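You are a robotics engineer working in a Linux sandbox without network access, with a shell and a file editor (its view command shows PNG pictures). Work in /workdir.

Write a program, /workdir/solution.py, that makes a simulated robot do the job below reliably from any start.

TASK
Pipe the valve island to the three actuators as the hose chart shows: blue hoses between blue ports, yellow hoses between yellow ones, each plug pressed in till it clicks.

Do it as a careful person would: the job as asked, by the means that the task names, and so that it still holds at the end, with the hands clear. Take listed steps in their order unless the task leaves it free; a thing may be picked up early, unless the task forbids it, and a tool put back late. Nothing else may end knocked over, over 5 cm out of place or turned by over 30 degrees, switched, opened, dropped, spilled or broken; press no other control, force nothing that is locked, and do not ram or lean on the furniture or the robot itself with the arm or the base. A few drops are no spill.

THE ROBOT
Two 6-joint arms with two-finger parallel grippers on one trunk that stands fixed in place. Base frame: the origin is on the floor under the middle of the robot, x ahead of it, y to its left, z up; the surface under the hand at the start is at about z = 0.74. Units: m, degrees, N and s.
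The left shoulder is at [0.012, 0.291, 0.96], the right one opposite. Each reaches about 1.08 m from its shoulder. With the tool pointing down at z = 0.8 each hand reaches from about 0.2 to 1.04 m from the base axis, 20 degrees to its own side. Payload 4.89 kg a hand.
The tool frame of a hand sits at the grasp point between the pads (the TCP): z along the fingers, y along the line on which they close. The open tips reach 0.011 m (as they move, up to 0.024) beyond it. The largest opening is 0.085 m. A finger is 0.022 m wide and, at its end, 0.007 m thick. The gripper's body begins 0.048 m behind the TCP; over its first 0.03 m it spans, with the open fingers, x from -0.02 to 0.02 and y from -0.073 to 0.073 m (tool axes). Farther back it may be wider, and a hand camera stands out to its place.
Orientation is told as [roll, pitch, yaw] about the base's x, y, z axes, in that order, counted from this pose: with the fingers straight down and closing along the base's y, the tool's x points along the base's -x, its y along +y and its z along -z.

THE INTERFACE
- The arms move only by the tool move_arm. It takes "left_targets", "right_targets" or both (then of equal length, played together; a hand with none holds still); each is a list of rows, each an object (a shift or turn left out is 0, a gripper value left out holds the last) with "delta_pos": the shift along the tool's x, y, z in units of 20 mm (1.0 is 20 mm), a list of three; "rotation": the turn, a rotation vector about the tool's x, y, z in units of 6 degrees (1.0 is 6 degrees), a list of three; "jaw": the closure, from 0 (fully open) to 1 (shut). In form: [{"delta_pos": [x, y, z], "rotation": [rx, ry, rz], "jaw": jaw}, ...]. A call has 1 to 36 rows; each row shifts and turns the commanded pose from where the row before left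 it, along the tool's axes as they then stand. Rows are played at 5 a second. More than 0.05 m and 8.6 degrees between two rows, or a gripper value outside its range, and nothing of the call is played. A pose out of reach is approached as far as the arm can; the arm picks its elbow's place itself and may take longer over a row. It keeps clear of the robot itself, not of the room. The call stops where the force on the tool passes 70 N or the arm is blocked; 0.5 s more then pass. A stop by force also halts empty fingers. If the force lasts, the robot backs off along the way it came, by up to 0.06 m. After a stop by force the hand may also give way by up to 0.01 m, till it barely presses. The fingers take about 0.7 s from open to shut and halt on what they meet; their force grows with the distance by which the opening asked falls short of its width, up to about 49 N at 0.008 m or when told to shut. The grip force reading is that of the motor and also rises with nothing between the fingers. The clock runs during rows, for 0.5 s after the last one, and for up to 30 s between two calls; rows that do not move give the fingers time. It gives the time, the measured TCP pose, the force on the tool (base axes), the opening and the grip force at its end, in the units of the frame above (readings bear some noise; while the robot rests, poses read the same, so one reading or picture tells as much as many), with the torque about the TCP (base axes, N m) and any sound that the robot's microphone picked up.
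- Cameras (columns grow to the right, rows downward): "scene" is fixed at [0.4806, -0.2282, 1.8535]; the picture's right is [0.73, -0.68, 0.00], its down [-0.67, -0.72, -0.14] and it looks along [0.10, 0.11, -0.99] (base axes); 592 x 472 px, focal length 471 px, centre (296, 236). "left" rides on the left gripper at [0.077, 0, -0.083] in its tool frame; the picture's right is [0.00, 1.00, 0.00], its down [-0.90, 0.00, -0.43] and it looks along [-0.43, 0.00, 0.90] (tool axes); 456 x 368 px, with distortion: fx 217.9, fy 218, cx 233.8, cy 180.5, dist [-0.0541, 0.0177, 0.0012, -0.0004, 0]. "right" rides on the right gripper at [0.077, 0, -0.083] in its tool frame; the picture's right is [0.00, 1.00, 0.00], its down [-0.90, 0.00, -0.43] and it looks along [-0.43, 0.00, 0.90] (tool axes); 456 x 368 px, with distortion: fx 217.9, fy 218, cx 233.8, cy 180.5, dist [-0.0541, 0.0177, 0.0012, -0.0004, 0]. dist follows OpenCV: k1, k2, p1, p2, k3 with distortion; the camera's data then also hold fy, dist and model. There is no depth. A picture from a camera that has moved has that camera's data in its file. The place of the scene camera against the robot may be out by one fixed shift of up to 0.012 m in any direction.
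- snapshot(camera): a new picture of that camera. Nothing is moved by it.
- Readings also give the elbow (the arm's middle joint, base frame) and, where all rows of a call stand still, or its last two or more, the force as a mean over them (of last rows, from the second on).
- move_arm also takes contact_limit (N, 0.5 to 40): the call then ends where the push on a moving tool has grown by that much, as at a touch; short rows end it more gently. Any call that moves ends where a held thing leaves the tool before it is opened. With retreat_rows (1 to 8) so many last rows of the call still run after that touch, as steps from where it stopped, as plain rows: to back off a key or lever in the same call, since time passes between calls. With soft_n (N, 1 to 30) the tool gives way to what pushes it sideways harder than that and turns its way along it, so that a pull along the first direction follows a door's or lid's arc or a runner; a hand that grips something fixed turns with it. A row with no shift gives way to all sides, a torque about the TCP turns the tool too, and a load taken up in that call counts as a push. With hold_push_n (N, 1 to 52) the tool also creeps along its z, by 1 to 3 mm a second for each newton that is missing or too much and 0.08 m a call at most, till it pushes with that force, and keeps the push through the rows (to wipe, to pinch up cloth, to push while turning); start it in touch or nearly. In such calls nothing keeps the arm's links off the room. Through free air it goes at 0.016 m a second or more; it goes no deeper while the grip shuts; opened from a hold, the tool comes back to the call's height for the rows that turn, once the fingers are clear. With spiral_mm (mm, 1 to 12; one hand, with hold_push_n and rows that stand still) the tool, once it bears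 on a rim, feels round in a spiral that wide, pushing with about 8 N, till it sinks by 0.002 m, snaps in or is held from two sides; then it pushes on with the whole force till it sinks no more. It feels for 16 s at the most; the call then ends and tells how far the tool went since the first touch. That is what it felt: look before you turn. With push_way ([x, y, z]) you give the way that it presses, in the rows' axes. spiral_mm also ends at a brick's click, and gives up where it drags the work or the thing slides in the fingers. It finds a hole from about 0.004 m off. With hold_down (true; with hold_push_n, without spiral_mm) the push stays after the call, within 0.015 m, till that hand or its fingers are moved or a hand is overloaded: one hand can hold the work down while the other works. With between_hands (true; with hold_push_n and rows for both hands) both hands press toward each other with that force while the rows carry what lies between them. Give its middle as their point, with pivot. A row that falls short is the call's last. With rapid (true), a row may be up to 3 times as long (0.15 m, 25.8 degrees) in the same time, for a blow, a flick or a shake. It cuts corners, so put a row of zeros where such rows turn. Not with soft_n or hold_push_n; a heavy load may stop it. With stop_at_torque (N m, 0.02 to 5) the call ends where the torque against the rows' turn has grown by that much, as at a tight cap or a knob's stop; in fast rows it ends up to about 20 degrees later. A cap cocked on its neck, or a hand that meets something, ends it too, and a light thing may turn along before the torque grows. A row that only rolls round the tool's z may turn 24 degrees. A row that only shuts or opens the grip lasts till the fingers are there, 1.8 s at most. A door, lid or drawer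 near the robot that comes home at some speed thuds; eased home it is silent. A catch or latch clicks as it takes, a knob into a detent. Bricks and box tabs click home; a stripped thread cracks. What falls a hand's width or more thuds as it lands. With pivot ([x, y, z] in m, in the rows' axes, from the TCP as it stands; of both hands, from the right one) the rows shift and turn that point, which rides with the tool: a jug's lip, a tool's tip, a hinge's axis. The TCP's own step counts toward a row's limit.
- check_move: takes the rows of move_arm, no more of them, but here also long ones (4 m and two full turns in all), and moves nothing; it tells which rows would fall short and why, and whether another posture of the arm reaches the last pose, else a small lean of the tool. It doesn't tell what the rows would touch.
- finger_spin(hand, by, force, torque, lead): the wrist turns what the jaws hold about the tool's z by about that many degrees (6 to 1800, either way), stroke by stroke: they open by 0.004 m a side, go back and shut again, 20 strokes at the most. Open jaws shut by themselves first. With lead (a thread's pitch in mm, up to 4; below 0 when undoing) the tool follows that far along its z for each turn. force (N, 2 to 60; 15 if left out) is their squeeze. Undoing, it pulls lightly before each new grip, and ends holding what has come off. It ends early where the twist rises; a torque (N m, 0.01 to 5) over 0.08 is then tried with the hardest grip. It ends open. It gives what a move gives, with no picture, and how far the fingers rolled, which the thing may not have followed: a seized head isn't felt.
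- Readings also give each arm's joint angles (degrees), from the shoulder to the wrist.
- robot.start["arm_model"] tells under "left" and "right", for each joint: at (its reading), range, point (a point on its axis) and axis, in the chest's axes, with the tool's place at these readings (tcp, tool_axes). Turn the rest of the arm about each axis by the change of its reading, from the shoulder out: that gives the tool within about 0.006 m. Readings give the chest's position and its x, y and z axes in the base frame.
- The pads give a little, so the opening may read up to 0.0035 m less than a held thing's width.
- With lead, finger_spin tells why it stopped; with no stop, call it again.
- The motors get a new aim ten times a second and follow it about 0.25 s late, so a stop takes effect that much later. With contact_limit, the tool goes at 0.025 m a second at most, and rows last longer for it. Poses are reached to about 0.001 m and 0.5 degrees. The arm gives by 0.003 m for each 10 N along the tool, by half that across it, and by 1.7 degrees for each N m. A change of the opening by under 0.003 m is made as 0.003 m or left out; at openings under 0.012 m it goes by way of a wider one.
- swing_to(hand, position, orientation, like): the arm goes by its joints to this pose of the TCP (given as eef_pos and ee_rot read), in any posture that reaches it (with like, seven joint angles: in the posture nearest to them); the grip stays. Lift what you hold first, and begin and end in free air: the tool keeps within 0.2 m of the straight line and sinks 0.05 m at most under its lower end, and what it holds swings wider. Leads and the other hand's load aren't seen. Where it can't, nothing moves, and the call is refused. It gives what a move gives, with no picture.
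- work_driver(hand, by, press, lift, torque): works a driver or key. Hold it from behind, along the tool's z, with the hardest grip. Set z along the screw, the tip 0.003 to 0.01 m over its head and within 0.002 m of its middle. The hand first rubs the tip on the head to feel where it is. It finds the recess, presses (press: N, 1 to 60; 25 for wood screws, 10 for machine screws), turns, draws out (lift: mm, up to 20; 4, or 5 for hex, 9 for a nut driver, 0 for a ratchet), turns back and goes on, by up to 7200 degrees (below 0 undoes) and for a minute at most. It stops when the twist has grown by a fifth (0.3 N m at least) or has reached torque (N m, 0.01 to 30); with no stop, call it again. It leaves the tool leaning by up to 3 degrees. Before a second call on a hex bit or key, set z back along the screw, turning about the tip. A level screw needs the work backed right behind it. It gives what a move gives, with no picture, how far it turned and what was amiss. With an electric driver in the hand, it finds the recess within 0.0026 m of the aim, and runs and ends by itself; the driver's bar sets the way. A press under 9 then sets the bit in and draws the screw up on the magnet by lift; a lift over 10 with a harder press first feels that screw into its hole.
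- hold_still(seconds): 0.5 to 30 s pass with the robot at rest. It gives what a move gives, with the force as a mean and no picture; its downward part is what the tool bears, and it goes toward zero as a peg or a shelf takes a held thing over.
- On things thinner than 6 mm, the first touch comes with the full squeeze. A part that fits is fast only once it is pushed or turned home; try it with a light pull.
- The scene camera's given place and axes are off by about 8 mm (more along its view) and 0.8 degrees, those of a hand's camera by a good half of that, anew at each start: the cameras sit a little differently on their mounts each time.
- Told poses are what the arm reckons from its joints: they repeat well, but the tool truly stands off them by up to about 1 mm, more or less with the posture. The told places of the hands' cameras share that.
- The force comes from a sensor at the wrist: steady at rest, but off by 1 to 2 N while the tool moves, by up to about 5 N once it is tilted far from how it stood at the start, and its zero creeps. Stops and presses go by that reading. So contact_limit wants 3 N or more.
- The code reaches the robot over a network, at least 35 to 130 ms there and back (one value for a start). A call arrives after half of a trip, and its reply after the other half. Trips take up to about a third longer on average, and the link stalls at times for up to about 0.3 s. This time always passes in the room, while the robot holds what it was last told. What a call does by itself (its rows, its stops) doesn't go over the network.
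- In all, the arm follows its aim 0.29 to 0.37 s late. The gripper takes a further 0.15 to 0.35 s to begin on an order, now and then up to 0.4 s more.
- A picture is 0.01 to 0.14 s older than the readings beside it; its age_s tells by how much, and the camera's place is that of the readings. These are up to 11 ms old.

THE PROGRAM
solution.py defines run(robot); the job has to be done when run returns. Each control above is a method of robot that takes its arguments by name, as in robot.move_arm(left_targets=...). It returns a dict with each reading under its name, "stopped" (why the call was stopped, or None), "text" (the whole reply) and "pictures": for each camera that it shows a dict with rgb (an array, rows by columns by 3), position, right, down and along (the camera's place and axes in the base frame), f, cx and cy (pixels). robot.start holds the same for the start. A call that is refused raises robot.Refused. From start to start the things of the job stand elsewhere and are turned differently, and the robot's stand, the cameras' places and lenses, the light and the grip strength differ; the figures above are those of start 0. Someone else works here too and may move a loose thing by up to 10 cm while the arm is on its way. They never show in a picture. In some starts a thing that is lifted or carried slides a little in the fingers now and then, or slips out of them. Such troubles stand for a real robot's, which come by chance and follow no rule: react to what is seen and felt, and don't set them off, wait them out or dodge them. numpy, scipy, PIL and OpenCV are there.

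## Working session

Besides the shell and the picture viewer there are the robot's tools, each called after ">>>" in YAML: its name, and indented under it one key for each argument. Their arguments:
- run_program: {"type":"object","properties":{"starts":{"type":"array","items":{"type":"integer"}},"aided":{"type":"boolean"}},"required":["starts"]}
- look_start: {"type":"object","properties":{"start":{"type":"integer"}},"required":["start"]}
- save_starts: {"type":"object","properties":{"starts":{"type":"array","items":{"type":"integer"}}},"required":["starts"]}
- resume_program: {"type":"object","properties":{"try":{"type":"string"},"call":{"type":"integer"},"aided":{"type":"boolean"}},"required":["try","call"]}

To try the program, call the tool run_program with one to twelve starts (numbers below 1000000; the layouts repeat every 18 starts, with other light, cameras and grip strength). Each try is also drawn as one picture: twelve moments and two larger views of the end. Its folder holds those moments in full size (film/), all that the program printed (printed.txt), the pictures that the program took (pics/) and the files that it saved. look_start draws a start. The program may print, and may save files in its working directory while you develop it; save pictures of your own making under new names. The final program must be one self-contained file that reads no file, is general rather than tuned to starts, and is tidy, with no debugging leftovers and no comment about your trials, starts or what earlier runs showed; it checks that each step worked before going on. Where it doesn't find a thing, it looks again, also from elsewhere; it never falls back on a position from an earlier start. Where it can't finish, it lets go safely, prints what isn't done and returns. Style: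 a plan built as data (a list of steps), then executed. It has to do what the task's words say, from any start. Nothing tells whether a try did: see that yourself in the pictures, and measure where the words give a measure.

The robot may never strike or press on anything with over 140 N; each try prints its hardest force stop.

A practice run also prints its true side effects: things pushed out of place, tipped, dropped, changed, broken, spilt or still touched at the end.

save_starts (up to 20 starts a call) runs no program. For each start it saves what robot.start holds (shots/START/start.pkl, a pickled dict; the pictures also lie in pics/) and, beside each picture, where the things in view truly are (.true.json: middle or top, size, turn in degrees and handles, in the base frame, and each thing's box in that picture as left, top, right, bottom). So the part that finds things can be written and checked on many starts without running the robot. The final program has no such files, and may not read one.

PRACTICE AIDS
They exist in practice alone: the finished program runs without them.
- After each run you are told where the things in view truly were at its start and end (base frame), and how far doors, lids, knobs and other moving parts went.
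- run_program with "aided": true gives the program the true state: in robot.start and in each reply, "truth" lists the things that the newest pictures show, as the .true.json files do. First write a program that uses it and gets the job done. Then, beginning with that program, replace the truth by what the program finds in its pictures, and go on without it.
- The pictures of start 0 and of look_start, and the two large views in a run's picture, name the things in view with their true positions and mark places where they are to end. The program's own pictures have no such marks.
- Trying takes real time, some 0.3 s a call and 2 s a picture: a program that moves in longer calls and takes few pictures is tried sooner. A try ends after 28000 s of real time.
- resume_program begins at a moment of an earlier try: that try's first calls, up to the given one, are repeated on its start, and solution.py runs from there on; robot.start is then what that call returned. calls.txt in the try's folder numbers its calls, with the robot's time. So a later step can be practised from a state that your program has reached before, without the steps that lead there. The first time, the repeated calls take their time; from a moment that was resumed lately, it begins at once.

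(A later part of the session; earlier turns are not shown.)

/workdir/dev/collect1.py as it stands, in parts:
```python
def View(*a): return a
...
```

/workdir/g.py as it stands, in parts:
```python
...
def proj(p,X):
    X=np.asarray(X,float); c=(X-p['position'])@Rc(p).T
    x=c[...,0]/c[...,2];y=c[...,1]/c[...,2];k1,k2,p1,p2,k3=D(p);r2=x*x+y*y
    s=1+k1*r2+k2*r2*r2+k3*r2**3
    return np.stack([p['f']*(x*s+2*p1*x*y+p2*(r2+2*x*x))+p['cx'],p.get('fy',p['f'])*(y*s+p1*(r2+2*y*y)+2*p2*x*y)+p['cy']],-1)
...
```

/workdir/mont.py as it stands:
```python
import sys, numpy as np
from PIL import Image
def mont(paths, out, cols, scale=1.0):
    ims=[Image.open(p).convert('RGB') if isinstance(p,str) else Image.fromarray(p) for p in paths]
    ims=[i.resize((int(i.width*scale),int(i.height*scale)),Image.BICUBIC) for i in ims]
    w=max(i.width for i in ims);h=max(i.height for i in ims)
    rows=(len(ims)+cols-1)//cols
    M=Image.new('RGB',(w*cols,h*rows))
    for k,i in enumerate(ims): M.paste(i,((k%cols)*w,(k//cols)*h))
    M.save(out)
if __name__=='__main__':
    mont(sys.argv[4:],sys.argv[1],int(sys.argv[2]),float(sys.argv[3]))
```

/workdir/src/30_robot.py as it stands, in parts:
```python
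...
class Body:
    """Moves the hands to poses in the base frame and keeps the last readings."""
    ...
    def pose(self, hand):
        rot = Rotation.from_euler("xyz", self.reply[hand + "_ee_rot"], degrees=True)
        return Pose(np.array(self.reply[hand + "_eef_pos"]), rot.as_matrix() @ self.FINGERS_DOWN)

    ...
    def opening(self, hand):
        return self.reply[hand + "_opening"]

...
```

>>> run_program:
  starts: [0,1,2,3,4,5,6,7,8]

```text
start 0: the program ran to its end; ended at 9 s after 7 calls; force stops 0; side effects: none; picture: runs/010_start0/film.png
truly, at the start (base frame, m): blue air hose middle [0.522, 0.093, 0.744]; blue hose plug middle [0.518, -0.095, 0.747], turned -180.0 degrees; blue hose plug middle [0.517, 0.281, 0.747], turned 0.0 degrees; blue air hose middle [0.564, 0.089, 0.744]; blue hose plug middle [0.562, -0.099, 0.747], turned -179.0 degrees; blue hose plug middle [0.557, 0.277, 0.747], turned 1.0 degrees; blue air hose middle [0.657, 0.063, 0.744]; blue hose plug middle [0.639, -0.124, 0.747], turned 176.0 degrees; blue hose plug middle [0.665, 0.251, 0.747], turned -4.0 degrees; yellow air hose middle [0.511, -0.395, 0.744]; yellow hose plug middle [0.507, -0.207, 0.747], turned 0.0 degrees; yellow hose plug middle [0.505, -0.583, 0.747], turned 180.0 degrees; yellow air hose middle [0.563, -0.422, 0.744]; yellow hose plug middle [0.555, -0.235, 0.747], turned 1.0 degrees; yellow hose plug middle [0.562, -0.611, 0.747], turned -179.0 degrees; yellow air hose middle [0.63, -0.397, 0.744]
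truly, at the end (base frame, m): blue air hose middle [0.522, 0.093, 0.744]; blue hose plug middle [0.518, -0.095, 0.747], turned -180.0 degrees; blue hose plug middle [0.517, 0.281, 0.747], turned 0.0 degrees; blue air hose middle [0.564, 0.089, 0.744]; blue hose plug middle [0.562, -0.099, 0.747], turned -179.0 degrees; blue hose plug middle [0.557, 0.277, 0.747], turned 1.0 degrees; blue air hose middle [0.657, 0.063, 0.744]; blue hose plug middle [0.639, -0.124, 0.747], turned 176.0 degrees; blue hose plug middle [0.665, 0.251, 0.747], turned -4.0 degrees; yellow air hose middle [0.511, -0.395, 0.744]; yellow hose plug middle [0.507, -0.207, 0.747], turned 0.0 degrees; yellow hose plug middle [0.505, -0.583, 0.747], turned 180.0 degrees; yellow air hose middle [0.563, -0.422, 0.744]; yellow hose plug middle [0.555, -0.235, 0.747], turned 1.0 degrees; yellow hose plug middle [0.562, -0.611, 0.747], turned -179.0 degrees; yellow air hose middle [0.63, -0.397, 0.744]
[ 0.6799 -0.0602  1.0501]
[ 0.6    -0.0602  1.1002]

start 1: the program ran to its end; ended at 9 s after 7 calls; force stops 0; side effects: none; picture: runs/010_start1/film.png
truly, at the start (base frame, m): blue air hose middle [0.525, 0.176, 0.744]; blue hose plug middle [0.53, -0.012, 0.747], turned -177.0 degrees; blue hose plug middle [0.51, 0.364, 0.747], turned 3.0 degrees; blue air hose middle [0.573, 0.114, 0.744]; blue hose plug middle [0.576, -0.074, 0.747], turned -178.0 degrees; blue hose plug middle [0.561, 0.302, 0.747], turned 2.0 degrees; blue air hose middle [0.717, 0.142, 0.744]; blue hose plug middle [0.736, -0.045, 0.747], turned -173.0 degrees; blue hose plug middle [0.689, 0.328, 0.747], turned 7.0 degrees; yellow air hose middle [0.532, -0.313, 0.744]; yellow hose plug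 middle [0.519, -0.125, 0.747], turned 2.0 degrees; yellow hose plug middle [0.535, -0.501, 0.747], turned -178.0 degrees; yellow air hose middle [0.58, -0.334, 0.744]; yellow hose plug middle [0.576, -0.146, 0.747], turned 0.0 degrees; yellow hose plug middle [0.576, -0.522, 0.747], turned 180.0 degrees; yellow air hose middle [0.638, -0.275, 0.744]
truly, at the end (base frame, m): blue air hose middle [0.525, 0.176, 0.744]; blue hose plug middle [0.53, -0.012, 0.747], turned -177.0 degrees; blue hose plug middle [0.51, 0.364, 0.747], turned 3.0 degrees; blue air hose middle [0.573, 0.114, 0.744]; blue hose plug middle [0.576, -0.074, 0.747], turned -178.0 degrees; blue hose plug middle [0.561, 0.302, 0.747], turned 2.0 degrees; blue air hose middle [0.717, 0.142, 0.744]; blue hose plug middle [0.736, -0.045, 0.747], turned -173.0 degrees; blue hose plug middle [0.689, 0.328, 0.747], turned 7.0 degrees; yellow air hose middle [0.532, -0.313, 0.744]; yellow hose plug middle [0.519, -0.125, 0.747], turned 2.0 degrees; yellow hose plug middle [0.535, -0.501, 0.747], turned -178.0 degrees; yellow air hose middle [0.58, -0.334, 0.744]; yellow hose plug middle [0.576, -0.146, 0.747], turned 0.0 degrees; yellow hose plug middle [0.576, -0.522, 0.747], turned 180.0 degrees; yellow air hose middle [0.638, -0.275, 0.744]
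[ 0.6796 -0.0592  1.0501]
[ 0.5998 -0.0597  1.1005]

start 2: the program ran to its end; ended at 8 s after 7 calls; force stops 0; side effects: none; picture: runs/010_start2/film.png
truly, at the start (base frame, m): blue air hose middle [0.529, 0.181, 0.744]; blue hose plug middle [0.538, -0.007, 0.747], turned -176.0 degrees; blue hose plug middle [0.511, 0.368, 0.747], turned 4.0 degrees; blue air hose middle [0.57, 0.111, 0.744]; blue hose plug middle [0.569, -0.077, 0.747], turned -179.0 degrees; blue hose plug middle [0.561, 0.299, 0.747], turned 1.0 degrees; blue air hose middle [0.599, 0.174, 0.744]; blue hose plug middle [0.616, -0.013, 0.747], turned -173.0 degrees; blue hose plug middle [0.573, 0.36, 0.747], turned 7.0 degrees; yellow air hose middle [0.518, -0.353, 0.744]; yellow hose plug middle [0.517, -0.165, 0.747], turned -1.0 degrees; yellow hose plug middle [0.51, -0.541, 0.747], turned 179.0 degrees; yellow air hose middle [0.57, -0.334, 0.744]; yellow hose plug middle [0.556, -0.146, 0.747], turned 3.0 degrees; yellow hose plug middle [0.575, -0.522, 0.747], turned -177.0 degrees; yellow air hose middle [0.627, -0.375, 0.744]
truly, at the end (base frame, m): blue air hose middle [0.529, 0.181, 0.744]; blue hose plug middle [0.538, -0.007, 0.747], turned -176.0 degrees; blue hose plug middle [0.511, 0.368, 0.747], turned 4.0 degrees; blue air hose middle [0.57, 0.111, 0.744]; blue hose plug middle [0.569, -0.077, 0.747], turned -179.0 degrees; blue hose plug middle [0.561, 0.299, 0.747], turned 1.0 degrees; blue air hose middle [0.599, 0.174, 0.744]; blue hose plug middle [0.616, -0.013, 0.747], turned -173.0 degrees; blue hose plug middle [0.573, 0.36, 0.747], turned 7.0 degrees; yellow air hose middle [0.518, -0.353, 0.744]; yellow hose plug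 middle [0.517, -0.165, 0.747], turned -1.0 degrees; yellow hose plug middle [0.51, -0.541, 0.747], turned 179.0 degrees; yellow air hose middle [0.57, -0.334, 0.744]; yellow hose plug middle [0.556, -0.146, 0.747], turned 3.0 degrees; yellow hose plug middle [0.575, -0.522, 0.747], turned -177.0 degrees; yellow air hose middle [0.627, -0.375, 0.744]
[ 0.6798 -0.0596  1.0502]
[ 0.6004 -0.0597  1.0999]

start 3: the program ran to its end; ended at 8 s after 7 calls; force stops 0; side effects: none; picture: runs/010_start3/film.png
truly, at the start (base frame, m): blue air hose middle [0.578, 0.109, 0.744]; blue hose plug middle [0.581, -0.079, 0.747], turned -178.0 degrees; blue hose plug middle [0.566, 0.297, 0.747], turned 2.0 degrees; blue air hose middle [0.626, 0.063, 0.744]; blue hose plug middle [0.62, -0.125, 0.747], turned 180.0 degrees; blue hose plug middle [0.621, 0.251, 0.747], turned 0.0 degrees; blue air hose middle [0.755, 0.065, 0.747]; blue hose plug middle [0.776, -0.122, 0.747], turned 2.0 degrees; blue hose plug middle [0.735, 0.253, 0.747], turned 165.0 degrees; yellow air hose middle [0.578, -0.349, 0.744]; yellow hose plug middle [0.575, -0.161, 0.747], turned 0.0 degrees; yellow hose plug middle [0.573, -0.537, 0.747], turned 180.0 degrees; yellow air hose middle [0.644, -0.308, 0.744]; yellow hose plug middle [0.665, -0.122, 0.747], turned -8.0 degrees; yellow hose plug middle [0.613, -0.494, 0.747], turned 172.0 degrees; yellow air hose middle [0.775, -0.265, 0.747]
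truly, at the end (base frame, m): blue air hose middle [0.578, 0.109, 0.744]; blue hose plug middle [0.581, -0.079, 0.747], turned -178.0 degrees; blue hose plug middle [0.566, 0.297, 0.747], turned 2.0 degrees; blue air hose middle [0.626, 0.063, 0.744]; blue hose plug middle [0.62, -0.125, 0.747], turned 180.0 degrees; blue hose plug middle [0.621, 0.251, 0.747], turned 0.0 degrees; blue air hose middle [0.755, 0.065, 0.747]; blue hose plug middle [0.776, -0.122, 0.747], turned 2.0 degrees; blue hose plug middle [0.735, 0.253, 0.747], turned 165.0 degrees; yellow air hose middle [0.578, -0.349, 0.744]; yellow hose plug middle [0.575, -0.161, 0.747], turned 0.0 degrees; yellow hose plug middle [0.573, -0.537, 0.747], turned 180.0 degrees; yellow air hose middle [0.644, -0.308, 0.744]; yellow hose plug middle [0.665, -0.122, 0.747], turned -8.0 degrees; yellow hose plug middle [0.613, -0.494, 0.747], turned 172.0 degrees; yellow air hose middle [0.775, -0.265, 0.747]
[ 0.6799 -0.059   1.0499]
[ 0.6004 -0.0598  1.1001]

start 4: the program ran to its end; ended at 8 s after 7 calls; force stops 0; side effects: none; picture: runs/010_start4/film.png
truly, at the start (base frame, m): blue air hose middle [0.53, 0.172, 0.744]; blue hose plug middle [0.534, -0.016, 0.747], turned -177.0 degrees; blue hose plug middle [0.517, 0.36, 0.747], turned 2.0 degrees; blue air hose middle [0.627, 0.251, 0.744]; blue hose plug middle [0.649, 0.064, 0.747], turned -172.0 degrees; blue hose plug middle [0.596, 0.437, 0.747], turned 8.0 degrees; blue air hose middle [0.734, 0.139, 0.744]; blue hose plug middle [0.732, -0.049, 0.747], turned -179.0 degrees; blue hose plug middle [0.725, 0.327, 0.747], turned 1.0 degrees; yellow air hose middle [0.659, -0.191, 0.747]; yellow hose plug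 middle [0.594, -0.015, 0.747], turned 19.0 degrees; yellow hose plug middle [0.721, -0.369, 0.747], turned -158.0 degrees; yellow air hose middle [0.613, -0.299, 0.744]; yellow hose plug middle [0.558, -0.119, 0.747], turned 16.0 degrees; yellow hose plug middle [0.661, -0.481, 0.747], turned -163.0 degrees; yellow air hose middle [0.649, -0.23, 0.746]
truly, at the end (base frame, m): blue air hose middle [0.53, 0.172, 0.744]; blue hose plug middle [0.534, -0.016, 0.747], turned -177.0 degrees; blue hose plug middle [0.517, 0.36, 0.747], turned 2.0 degrees; blue air hose middle [0.627, 0.251, 0.744]; blue hose plug middle [0.649, 0.064, 0.747], turned -172.0 degrees; blue hose plug middle [0.596, 0.437, 0.747], turned 8.0 degrees; blue air hose middle [0.734, 0.139, 0.744]; blue hose plug middle [0.732, -0.049, 0.747], turned -179.0 degrees; blue hose plug middle [0.725, 0.327, 0.747], turned 1.0 degrees; yellow air hose middle [0.659, -0.191, 0.747]; yellow hose plug middle [0.594, -0.015, 0.747], turned 19.0 degrees; yellow hose plug middle [0.721, -0.369, 0.747], turned -158.0 degrees; yellow air hose middle [0.613, -0.299, 0.744]; yellow hose plug middle [0.558, -0.119, 0.747], turned 16.0 degrees; yellow hose plug middle [0.661, -0.481, 0.747], turned -163.0 degrees; yellow air hose middle [0.649, -0.23, 0.746]
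[ 0.6793 -0.0591  1.0491]
[ 0.5994 -0.0599  1.1004]

start 5: the program ran to its end; ended at 9 s after 7 calls; force stops 0; side effects: none; picture: runs/010_start5/film.png
truly, at the start (base frame, m): blue air hose middle [0.513, 0.05, 0.744]; blue hose plug middle [0.507, -0.138, 0.747], turned 180.0 degrees; blue hose plug middle [0.51, 0.238, 0.747], turned 0.0 degrees; blue air hose middle [0.608, 0.095, 0.744]; blue hose plug middle [0.602, -0.093, 0.747], turned 180.0 degrees; blue hose plug middle [0.605, 0.283, 0.747], turned 0.0 degrees; blue air hose middle [0.649, 0.034, 0.744]; blue hose plug middle [0.637, -0.154, 0.747], turned 178.0 degrees; blue hose plug middle [0.652, 0.222, 0.747], turned -2.0 degrees; yellow air hose middle [0.52, -0.448, 0.744]; yellow hose plug middle [0.518, -0.26, 0.747], turned -1.0 degrees; yellow hose plug middle [0.512, -0.636, 0.747], turned 179.0 degrees; yellow air hose middle [0.628, -0.485, 0.744]; yellow hose plug middle [0.555, -0.314, 0.747], turned 27.0 degrees; yellow hose plug middle [0.662, -0.669, 0.747], turned -175.0 degrees; yellow air hose middle [0.619, -0.405, 0.747]
truly, at the end (base frame, m): blue air hose middle [0.513, 0.05, 0.744]; blue hose plug middle [0.507, -0.138, 0.747], turned 180.0 degrees; blue hose plug middle [0.51, 0.238, 0.747], turned 0.0 degrees; blue air hose middle [0.608, 0.095, 0.744]; blue hose plug middle [0.602, -0.093, 0.747], turned 180.0 degrees; blue hose plug middle [0.605, 0.283, 0.747], turned 0.0 degrees; blue air hose middle [0.649, 0.034, 0.744]; blue hose plug middle [0.637, -0.154, 0.747], turned 178.0 degrees; blue hose plug middle [0.652, 0.222, 0.747], turned -2.0 degrees; yellow air hose middle [0.52, -0.448, 0.744]; yellow hose plug middle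 [0.518, -0.26, 0.747], turned -1.0 degrees; yellow hose plug middle [0.512, -0.636, 0.747], turned 179.0 degrees; yellow air hose middle [0.628, -0.485, 0.744]; yellow hose plug middle [0.555, -0.314, 0.747], turned 27.0 degrees; yellow hose plug middle [0.662, -0.669, 0.747], turned -175.0 degrees; yellow air hose middle [0.619, -0.405, 0.747]
[ 0.6805 -0.0584  1.0497]
[ 0.6002 -0.0593  1.0997]

start 6: the program ran to its end; ended at 7 s after 7 calls; force stops 0; side effects: none; picture: runs/010_start6/film.png
truly, at the start (base frame, m): blue air hose middle [0.58, 0.178, 0.744]; blue hose plug middle [0.58, -0.01, 0.747], turned -179.0 degrees; blue hose plug middle [0.571, 0.366, 0.747], turned 1.0 degrees; blue air hose middle [0.627, 0.18, 0.744]; blue hose plug middle [0.621, -0.008, 0.747], turned 180.0 degrees; blue hose plug middle [0.623, 0.368, 0.747], turned 0.0 degrees; blue air hose middle [0.693, 0.172, 0.744]; blue hose plug middle [0.689, -0.016, 0.747], turned -180.0 degrees; blue hose plug middle [0.688, 0.36, 0.747], turned 0.0 degrees; yellow air hose middle [0.561, -0.289, 0.744]; yellow hose plug middle [0.558, -0.101, 0.747], turned 0.0 degrees; yellow hose plug middle [0.555, -0.477, 0.747], turned 180.0 degrees; yellow air hose middle [0.621, -0.298, 0.744]; yellow hose plug middle [0.623, -0.11, 0.747], turned -2.0 degrees; yellow hose plug middle [0.611, -0.486, 0.747], turned 178.0 degrees; yellow air hose middle [0.729, -0.282, 0.744]
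truly, at the end (base frame, m): blue air hose middle [0.58, 0.178, 0.744]; blue hose plug middle [0.58, -0.01, 0.747], turned -179.0 degrees; blue hose plug middle [0.571, 0.366, 0.747], turned 1.0 degrees; blue air hose middle [0.627, 0.18, 0.744]; blue hose plug middle [0.621, -0.008, 0.747], turned 180.0 degrees; blue hose plug middle [0.623, 0.368, 0.747], turned 0.0 degrees; blue air hose middle [0.693, 0.172, 0.744]; blue hose plug middle [0.689, -0.016, 0.747], turned -180.0 degrees; blue hose plug middle [0.688, 0.36, 0.747], turned 0.0 degrees; yellow air hose middle [0.561, -0.289, 0.744]; yellow hose plug middle [0.558, -0.101, 0.747], turned 0.0 degrees; yellow hose plug middle [0.555, -0.477, 0.747], turned 180.0 degrees; yellow air hose middle [0.621, -0.298, 0.744]; yellow hose plug middle [0.623, -0.11, 0.747], turned -2.0 degrees; yellow hose plug middle [0.611, -0.486, 0.747], turned 178.0 degrees; yellow air hose middle [0.729, -0.282, 0.744]
[ 0.6802 -0.0595  1.0502]
[ 0.6003 -0.0599  1.1004]

start 7: the program ran to its end; ended at 8 s after 7 calls; force stops 0; side effects: none; picture: runs/010_start7/film.png
truly, at the start (base frame, m): blue air hose middle [0.535, 0.112, 0.744]; blue hose plug middle [0.525, -0.076, 0.747], turned 179.0 degrees; blue hose plug middle [0.534, 0.3, 0.747], turned -1.0 degrees; blue air hose middle [0.625, 0.107, 0.744]; blue hose plug middle [0.573, -0.074, 0.747], turned 165.0 degrees; blue hose plug middle [0.668, 0.29, 0.747], turned -15.0 degrees; blue air hose middle [0.662, 0.188, 0.744]; blue hose plug middle [0.612, 0.006, 0.747], turned 165.0 degrees; blue hose plug middle [0.701, 0.372, 0.747], turned -14.0 degrees; yellow air hose middle [0.611, -0.361, 0.745]; yellow hose plug middle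 [0.566, -0.179, 0.747], turned -169.0 degrees; yellow hose plug middle [0.681, -0.535, 0.748], turned 22.0 degrees; yellow air hose middle [0.592, -0.325, 0.747]; yellow hose plug middle [0.579, -0.138, 0.747], turned 6.0 degrees; yellow hose plug middle [0.573, -0.511, 0.747], turned 172.0 degrees; yellow air hose middle [0.626, -0.296, 0.746]
truly, at the end (base frame, m): blue air hose middle [0.535, 0.112, 0.744]; blue hose plug middle [0.525, -0.076, 0.747], turned 179.0 degrees; blue hose plug middle [0.534, 0.3, 0.747], turned -1.0 degrees; blue air hose middle [0.625, 0.107, 0.744]; blue hose plug middle [0.573, -0.074, 0.747], turned 165.0 degrees; blue hose plug middle [0.668, 0.29, 0.747], turned -15.0 degrees; blue air hose middle [0.662, 0.188, 0.744]; blue hose plug middle [0.612, 0.006, 0.747], turned 165.0 degrees; blue hose plug middle [0.701, 0.372, 0.747], turned -14.0 degrees; yellow air hose middle [0.611, -0.361, 0.745]; yellow hose plug middle [0.566, -0.179, 0.747], turned -169.0 degrees; yellow hose plug middle [0.681, -0.535, 0.748], turned 22.0 degrees; yellow air hose middle [0.592, -0.325, 0.747]; yellow hose plug middle [0.579, -0.138, 0.747], turned 6.0 degrees; yellow hose plug middle [0.573, -0.511, 0.747], turned 172.0 degrees; yellow air hose middle [0.626, -0.296, 0.746]
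[ 0.6802 -0.0591  1.0502]
[ 0.5997 -0.0597  1.1005]

start 8: the program ran to its end; ended at 8 s after 7 calls; force stops 0; side effects: none; picture: runs/010_start8/film.png
truly, at the start (base frame, m): blue air hose middle [0.541, 0.204, 0.744]; blue hose plug middle [0.537, 0.016, 0.747], turned -180.0 degrees; blue hose plug middle [0.535, 0.392, 0.747], turned 0.0 degrees; blue air hose middle [0.624, 0.279, 0.747]; blue hose plug middle [0.566, 0.1, 0.747], turned 165.0 degrees; blue hose plug middle [0.668, 0.462, 0.747], turned -15.0 degrees; blue air hose middle [0.593, 0.224, 0.744]; blue hose plug middle [0.578, 0.036, 0.747], turned 176.0 degrees; blue hose plug middle [0.6, 0.412, 0.747], turned -5.0 degrees; yellow air hose middle [0.539, -0.27, 0.744]; yellow hose plug middle [0.535, -0.082, 0.747], turned 0.0 degrees; yellow hose plug middle [0.535, -0.458, 0.747], turned 180.0 degrees; yellow air hose middle [0.58, -0.234, 0.744]; yellow hose plug middle [0.576, -0.046, 0.747], turned 0.0 degrees; yellow hose plug middle [0.576, -0.422, 0.747], turned 180.0 degrees; yellow air hose middle [0.646, -0.273, 0.744]
truly, at the end (base frame, m): blue air hose middle [0.541, 0.204, 0.744]; blue hose plug middle [0.537, 0.016, 0.747], turned -180.0 degrees; blue hose plug middle [0.535, 0.392, 0.747], turned 0.0 degrees; blue air hose middle [0.624, 0.279, 0.747]; blue hose plug middle [0.566, 0.1, 0.747], turned 165.0 degrees; blue hose plug middle [0.668, 0.462, 0.747], turned -15.0 degrees; blue air hose middle [0.593, 0.224, 0.744]; blue hose plug middle [0.578, 0.036, 0.747], turned 176.0 degrees; blue hose plug middle [0.6, 0.412, 0.747], turned -5.0 degrees; yellow air hose middle [0.539, -0.27, 0.744]; yellow hose plug middle [0.535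, -0.082, 0.747], turned 0.0 degrees; yellow hose plug middle [0.535, -0.458, 0.747], turned 180.0 degrees; yellow air hose middle [0.58, -0.234, 0.744]; yellow hose plug middle [0.576, -0.046, 0.747], turned 0.0 degrees; yellow hose plug middle [0.576, -0.422, 0.747], turned 180.0 degrees; yellow air hose middle [0.646, -0.273, 0.744]
[ 0.6795 -0.0596  1.0498]
[ 0.5998 -0.0603  1.0998]
```

```bash
cd /workdir
cat > dv.py <<'E'
import glob, pickle, sys, numpy as np, cv2, types
from PIL import Image
from mont import mont
np.set_printoptions(precision=4,suppress=True,linewidth=200)
def lib():
    m=types.ModuleType('sol'); sys.modules['sol']=m
    src=''.join(open(f).read() for f in sorted(glob.glob('/workdir/src/*.py')))
    open('/tmp/sol.py','w').write(src)
    exec(compile(src,'/tmp/sol.py','exec'),m.__dict__); return m
def load(run):
    d=pickle.load(open(f'/workdir/runs/{run}/rec.pkl','rb'))
    fs=[f for f in sorted(glob.glob(f'/workdir/runs/{run}/pics/*.png'),key=lambda f:int(f.split('/')[-1].split('_')[0])) if not f.split('/')[-1].startswith('000_')]
    fs=fs[-len(d['log']):]
    for e,f in zip(d['log'],fs):
        e['file']=f; e['pic']['rgb']=np.array(Image.open(f).convert('RGB'))
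    return d
def view(S,e,err=None):
    b=S.Body.__new__(S.Body); b.reply=e['read']
    return S.View(e['pic'],e['cam'],{h:(b.pose(h),b.opening(h)) for h in S.HANDS},np.zeros(6) if err is None else err[e['cam']])
E
python3 - <<'E'
from dv import *
ims=[]
for s in (1,3,5,6):
    d=load(f'010_start{s}'); ims+=[e['pic']['rgb'] for e in d['log']]
mont(ims,'v/a.png',4)
E
```

```text
(no output)
```

View /workdir/v/a.png

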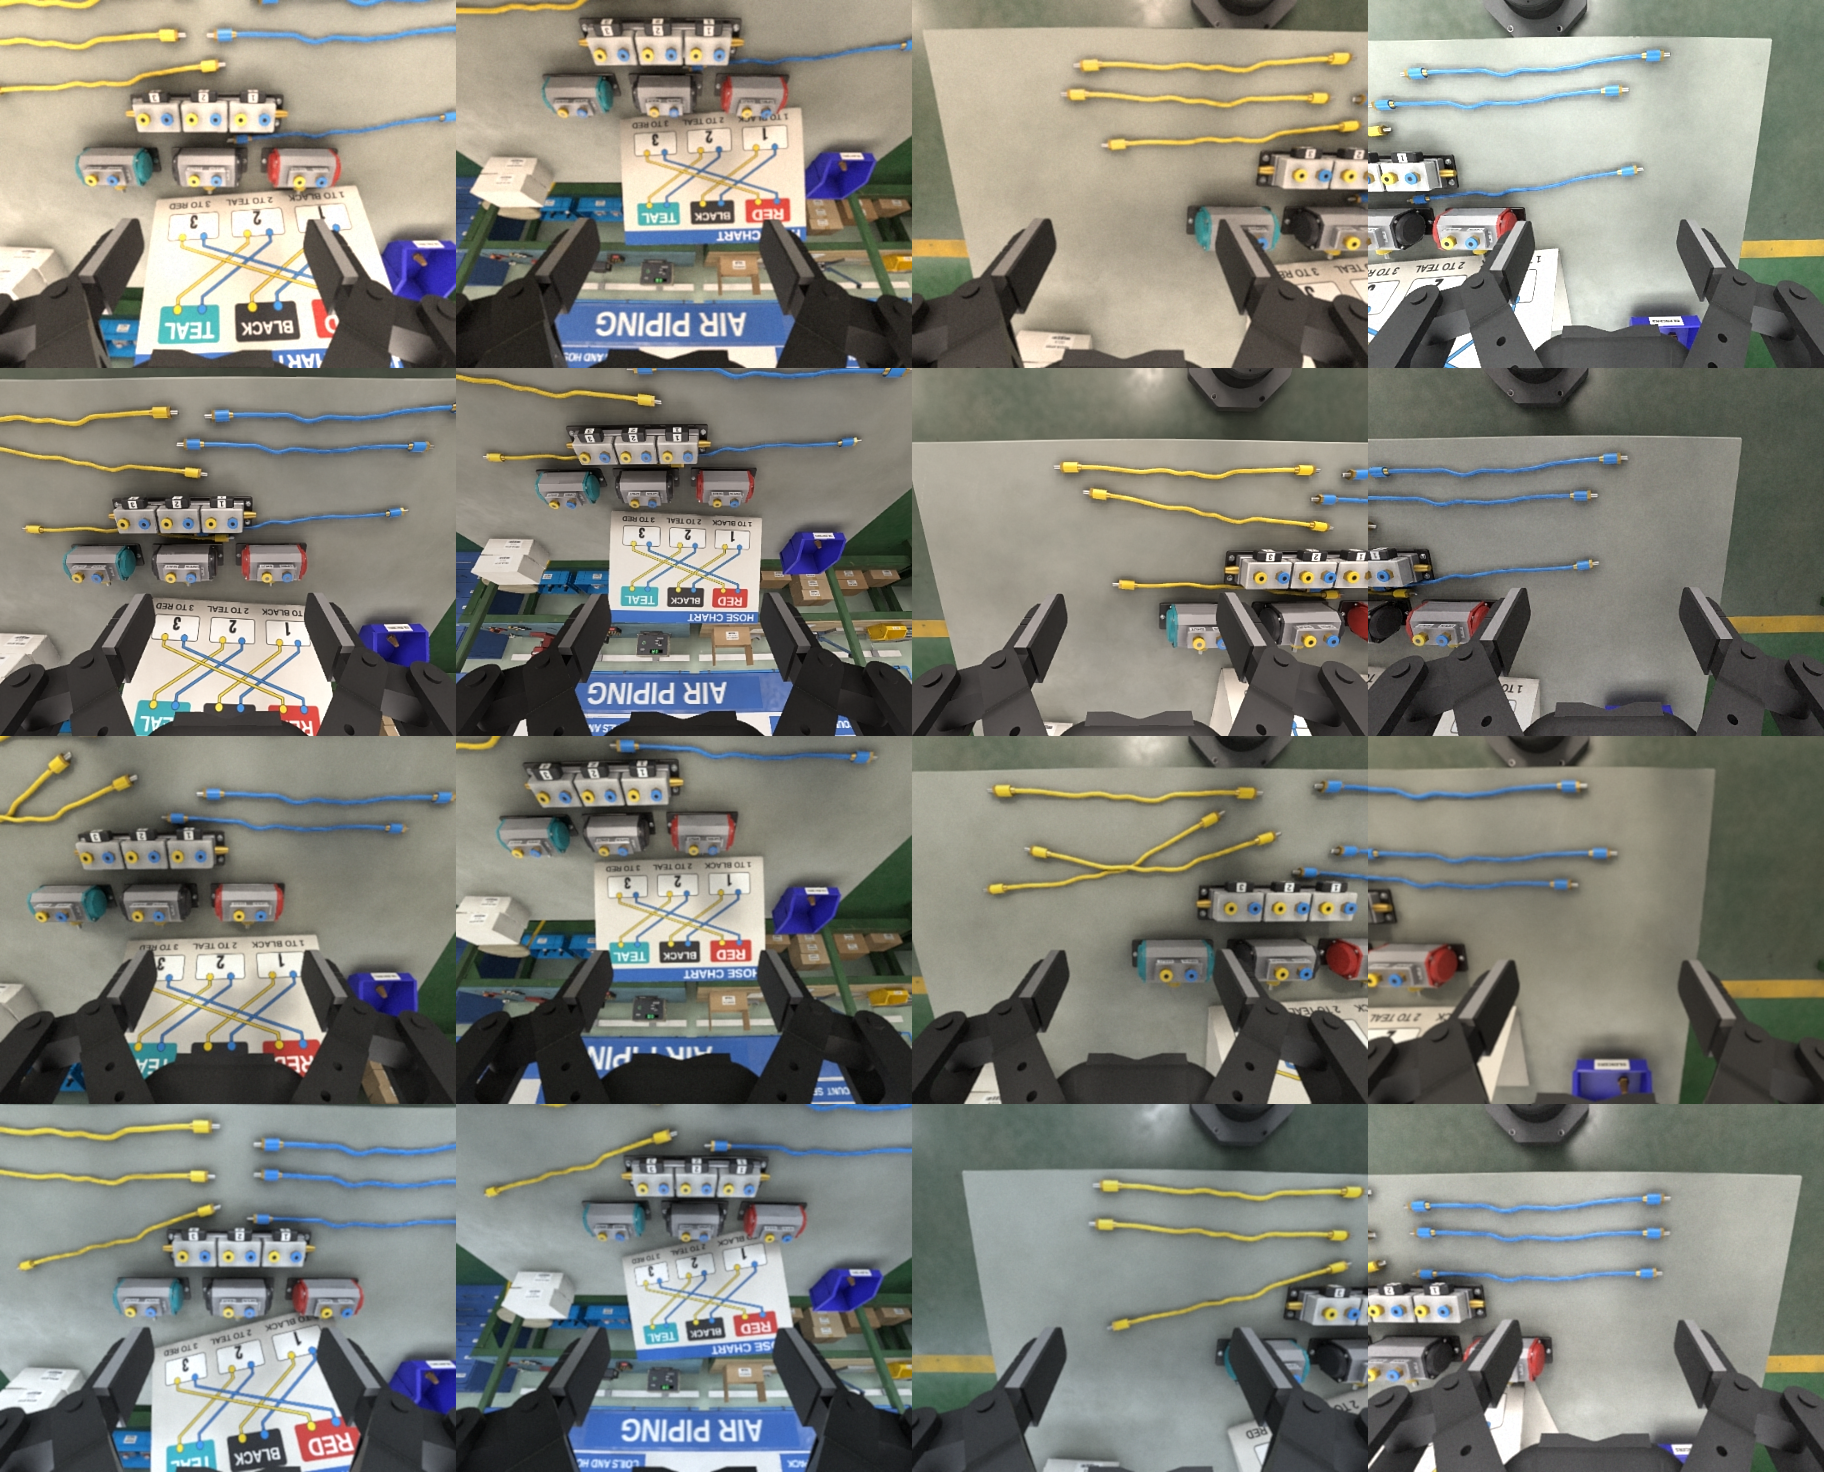

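```bash
cd /workdir; python3 - <<'E'
import pickle,json
from g import *
from mont import mont
from PIL import Image
for s in range(0,18,2):
    st=pickle.load(open(f'shots/{s}/start.pkl','rb'))
    for c in ('left','right'):
        p=st['pictures'][c]; im=p['rgb'].astype(float)
        tr=json.load(open(f'shots/{s}/pics/000_{c}.true.json'))['things']
        xs=np.stack(np.meshgrid(np.linspace(.64,.72,8),np.linspace(-.55,.4,40),[.74]),-1).reshape(-1,3)
        uv=proj(p,xs); ok=(uv[:,0]>5)&(uv[:,0]<450)&(uv[:,1]<215)&(uv[:,1]>3)
        uv=uv[ok].astype(int); tab=np.median(im[uv[:,1],uv[:,0]],0)
        out={}
        for t in tr:
            if 'plug' in t['name'] and 'box' in t:
                b=t['box']
                if b[0]<0 or b[2]>455: continue
                pix=im[b[1]+2:b[3]-1,b[0]+7:b[2]-7].reshape(-1,3)/tab*150
                if len(pix): out.setdefault(t['name'][0],[]).append(np.median(pix,0))
        print(s,c,tab,{k:np.median(v,0).round() for k,v in out.items()})
ims=[]
from dv import *
for s in (1,5,6,8):
    d=load(f'010_start{s}'); ims+=[d['log'][0]['pic']['rgb'][75:215,70:340]]
mont(ims,'v/a.png',2,3.2)
E
```

```text
0 left [161. 163. 158.] {'b': array([ 96., 158., 232.]), 'y': array([215., 190.,  81.])}
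0 right [157.  142.5 130.5] {'b': array([121., 162., 219.]), 'y': array([242., 230., 101.])}
2 left [133. 128. 113.] {'b': array([ 88., 146., 240.]), 'y': array([218., 195.,  82.])}
2 right [134. 129. 111.] {'b': array([109., 144., 203.]), 'y': array([270., 239.,  91.])}
4 left [159. 159. 149.] {'b': array([ 86., 139., 213.]), 'y': array([192., 166.,  76.])}
4 right [114.5 109.   92. ] {'b': array([ 94., 125., 192.]), 'y': array([263., 231.,  97.])}
6 left [158.5 160.  158. ] {'b': array([ 90., 151., 218.]), 'y': array([227., 208., 113.])}
6 right [123. 131. 130.] {'b': array([ 95., 139., 193.]), 'y': array([254., 227., 100.])}
8 left [142. 141. 134.] {'b': array([ 82., 141., 212.]), 'y': array([223., 202., 107.])}
8 right [150. 153. 147.] {'b': array([ 90., 137., 202.]), 'y': array([248., 226., 106.])}
10 left [154.5 159.  156. ] {'b': array([ 97., 158., 234.])}
10 right [132. 142. 140.] {'b': array([ 94., 148., 209.]), 'y': array([262., 222.,  77.])}
12 left [153. 150. 138.] {'b': array([ 87., 156., 245.]), 'y': array([229., 209., 100.])}
12 right [164. 165. 149.] {'b': array([ 95., 121., 153.]), 'y': array([231., 213.,  82.])}
14 left [144.  145.5 137. ] {'b': array([ 94., 163., 244.]), 'y': array([211., 181.,  73.])}
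14 right [141. 139. 125.] {'b': array([104., 131., 198.]), 'y': array([234., 200.,  80.])}
16 left [131.  134.  124.5] {'b': array([ 88., 148., 220.]), 'y': array([217., 194.,  82.])}
16 right [136.5 136.  128. ] {'b': array([ 66.,  94., 134.]), 'y': array([251., 222.,  91.])}
```

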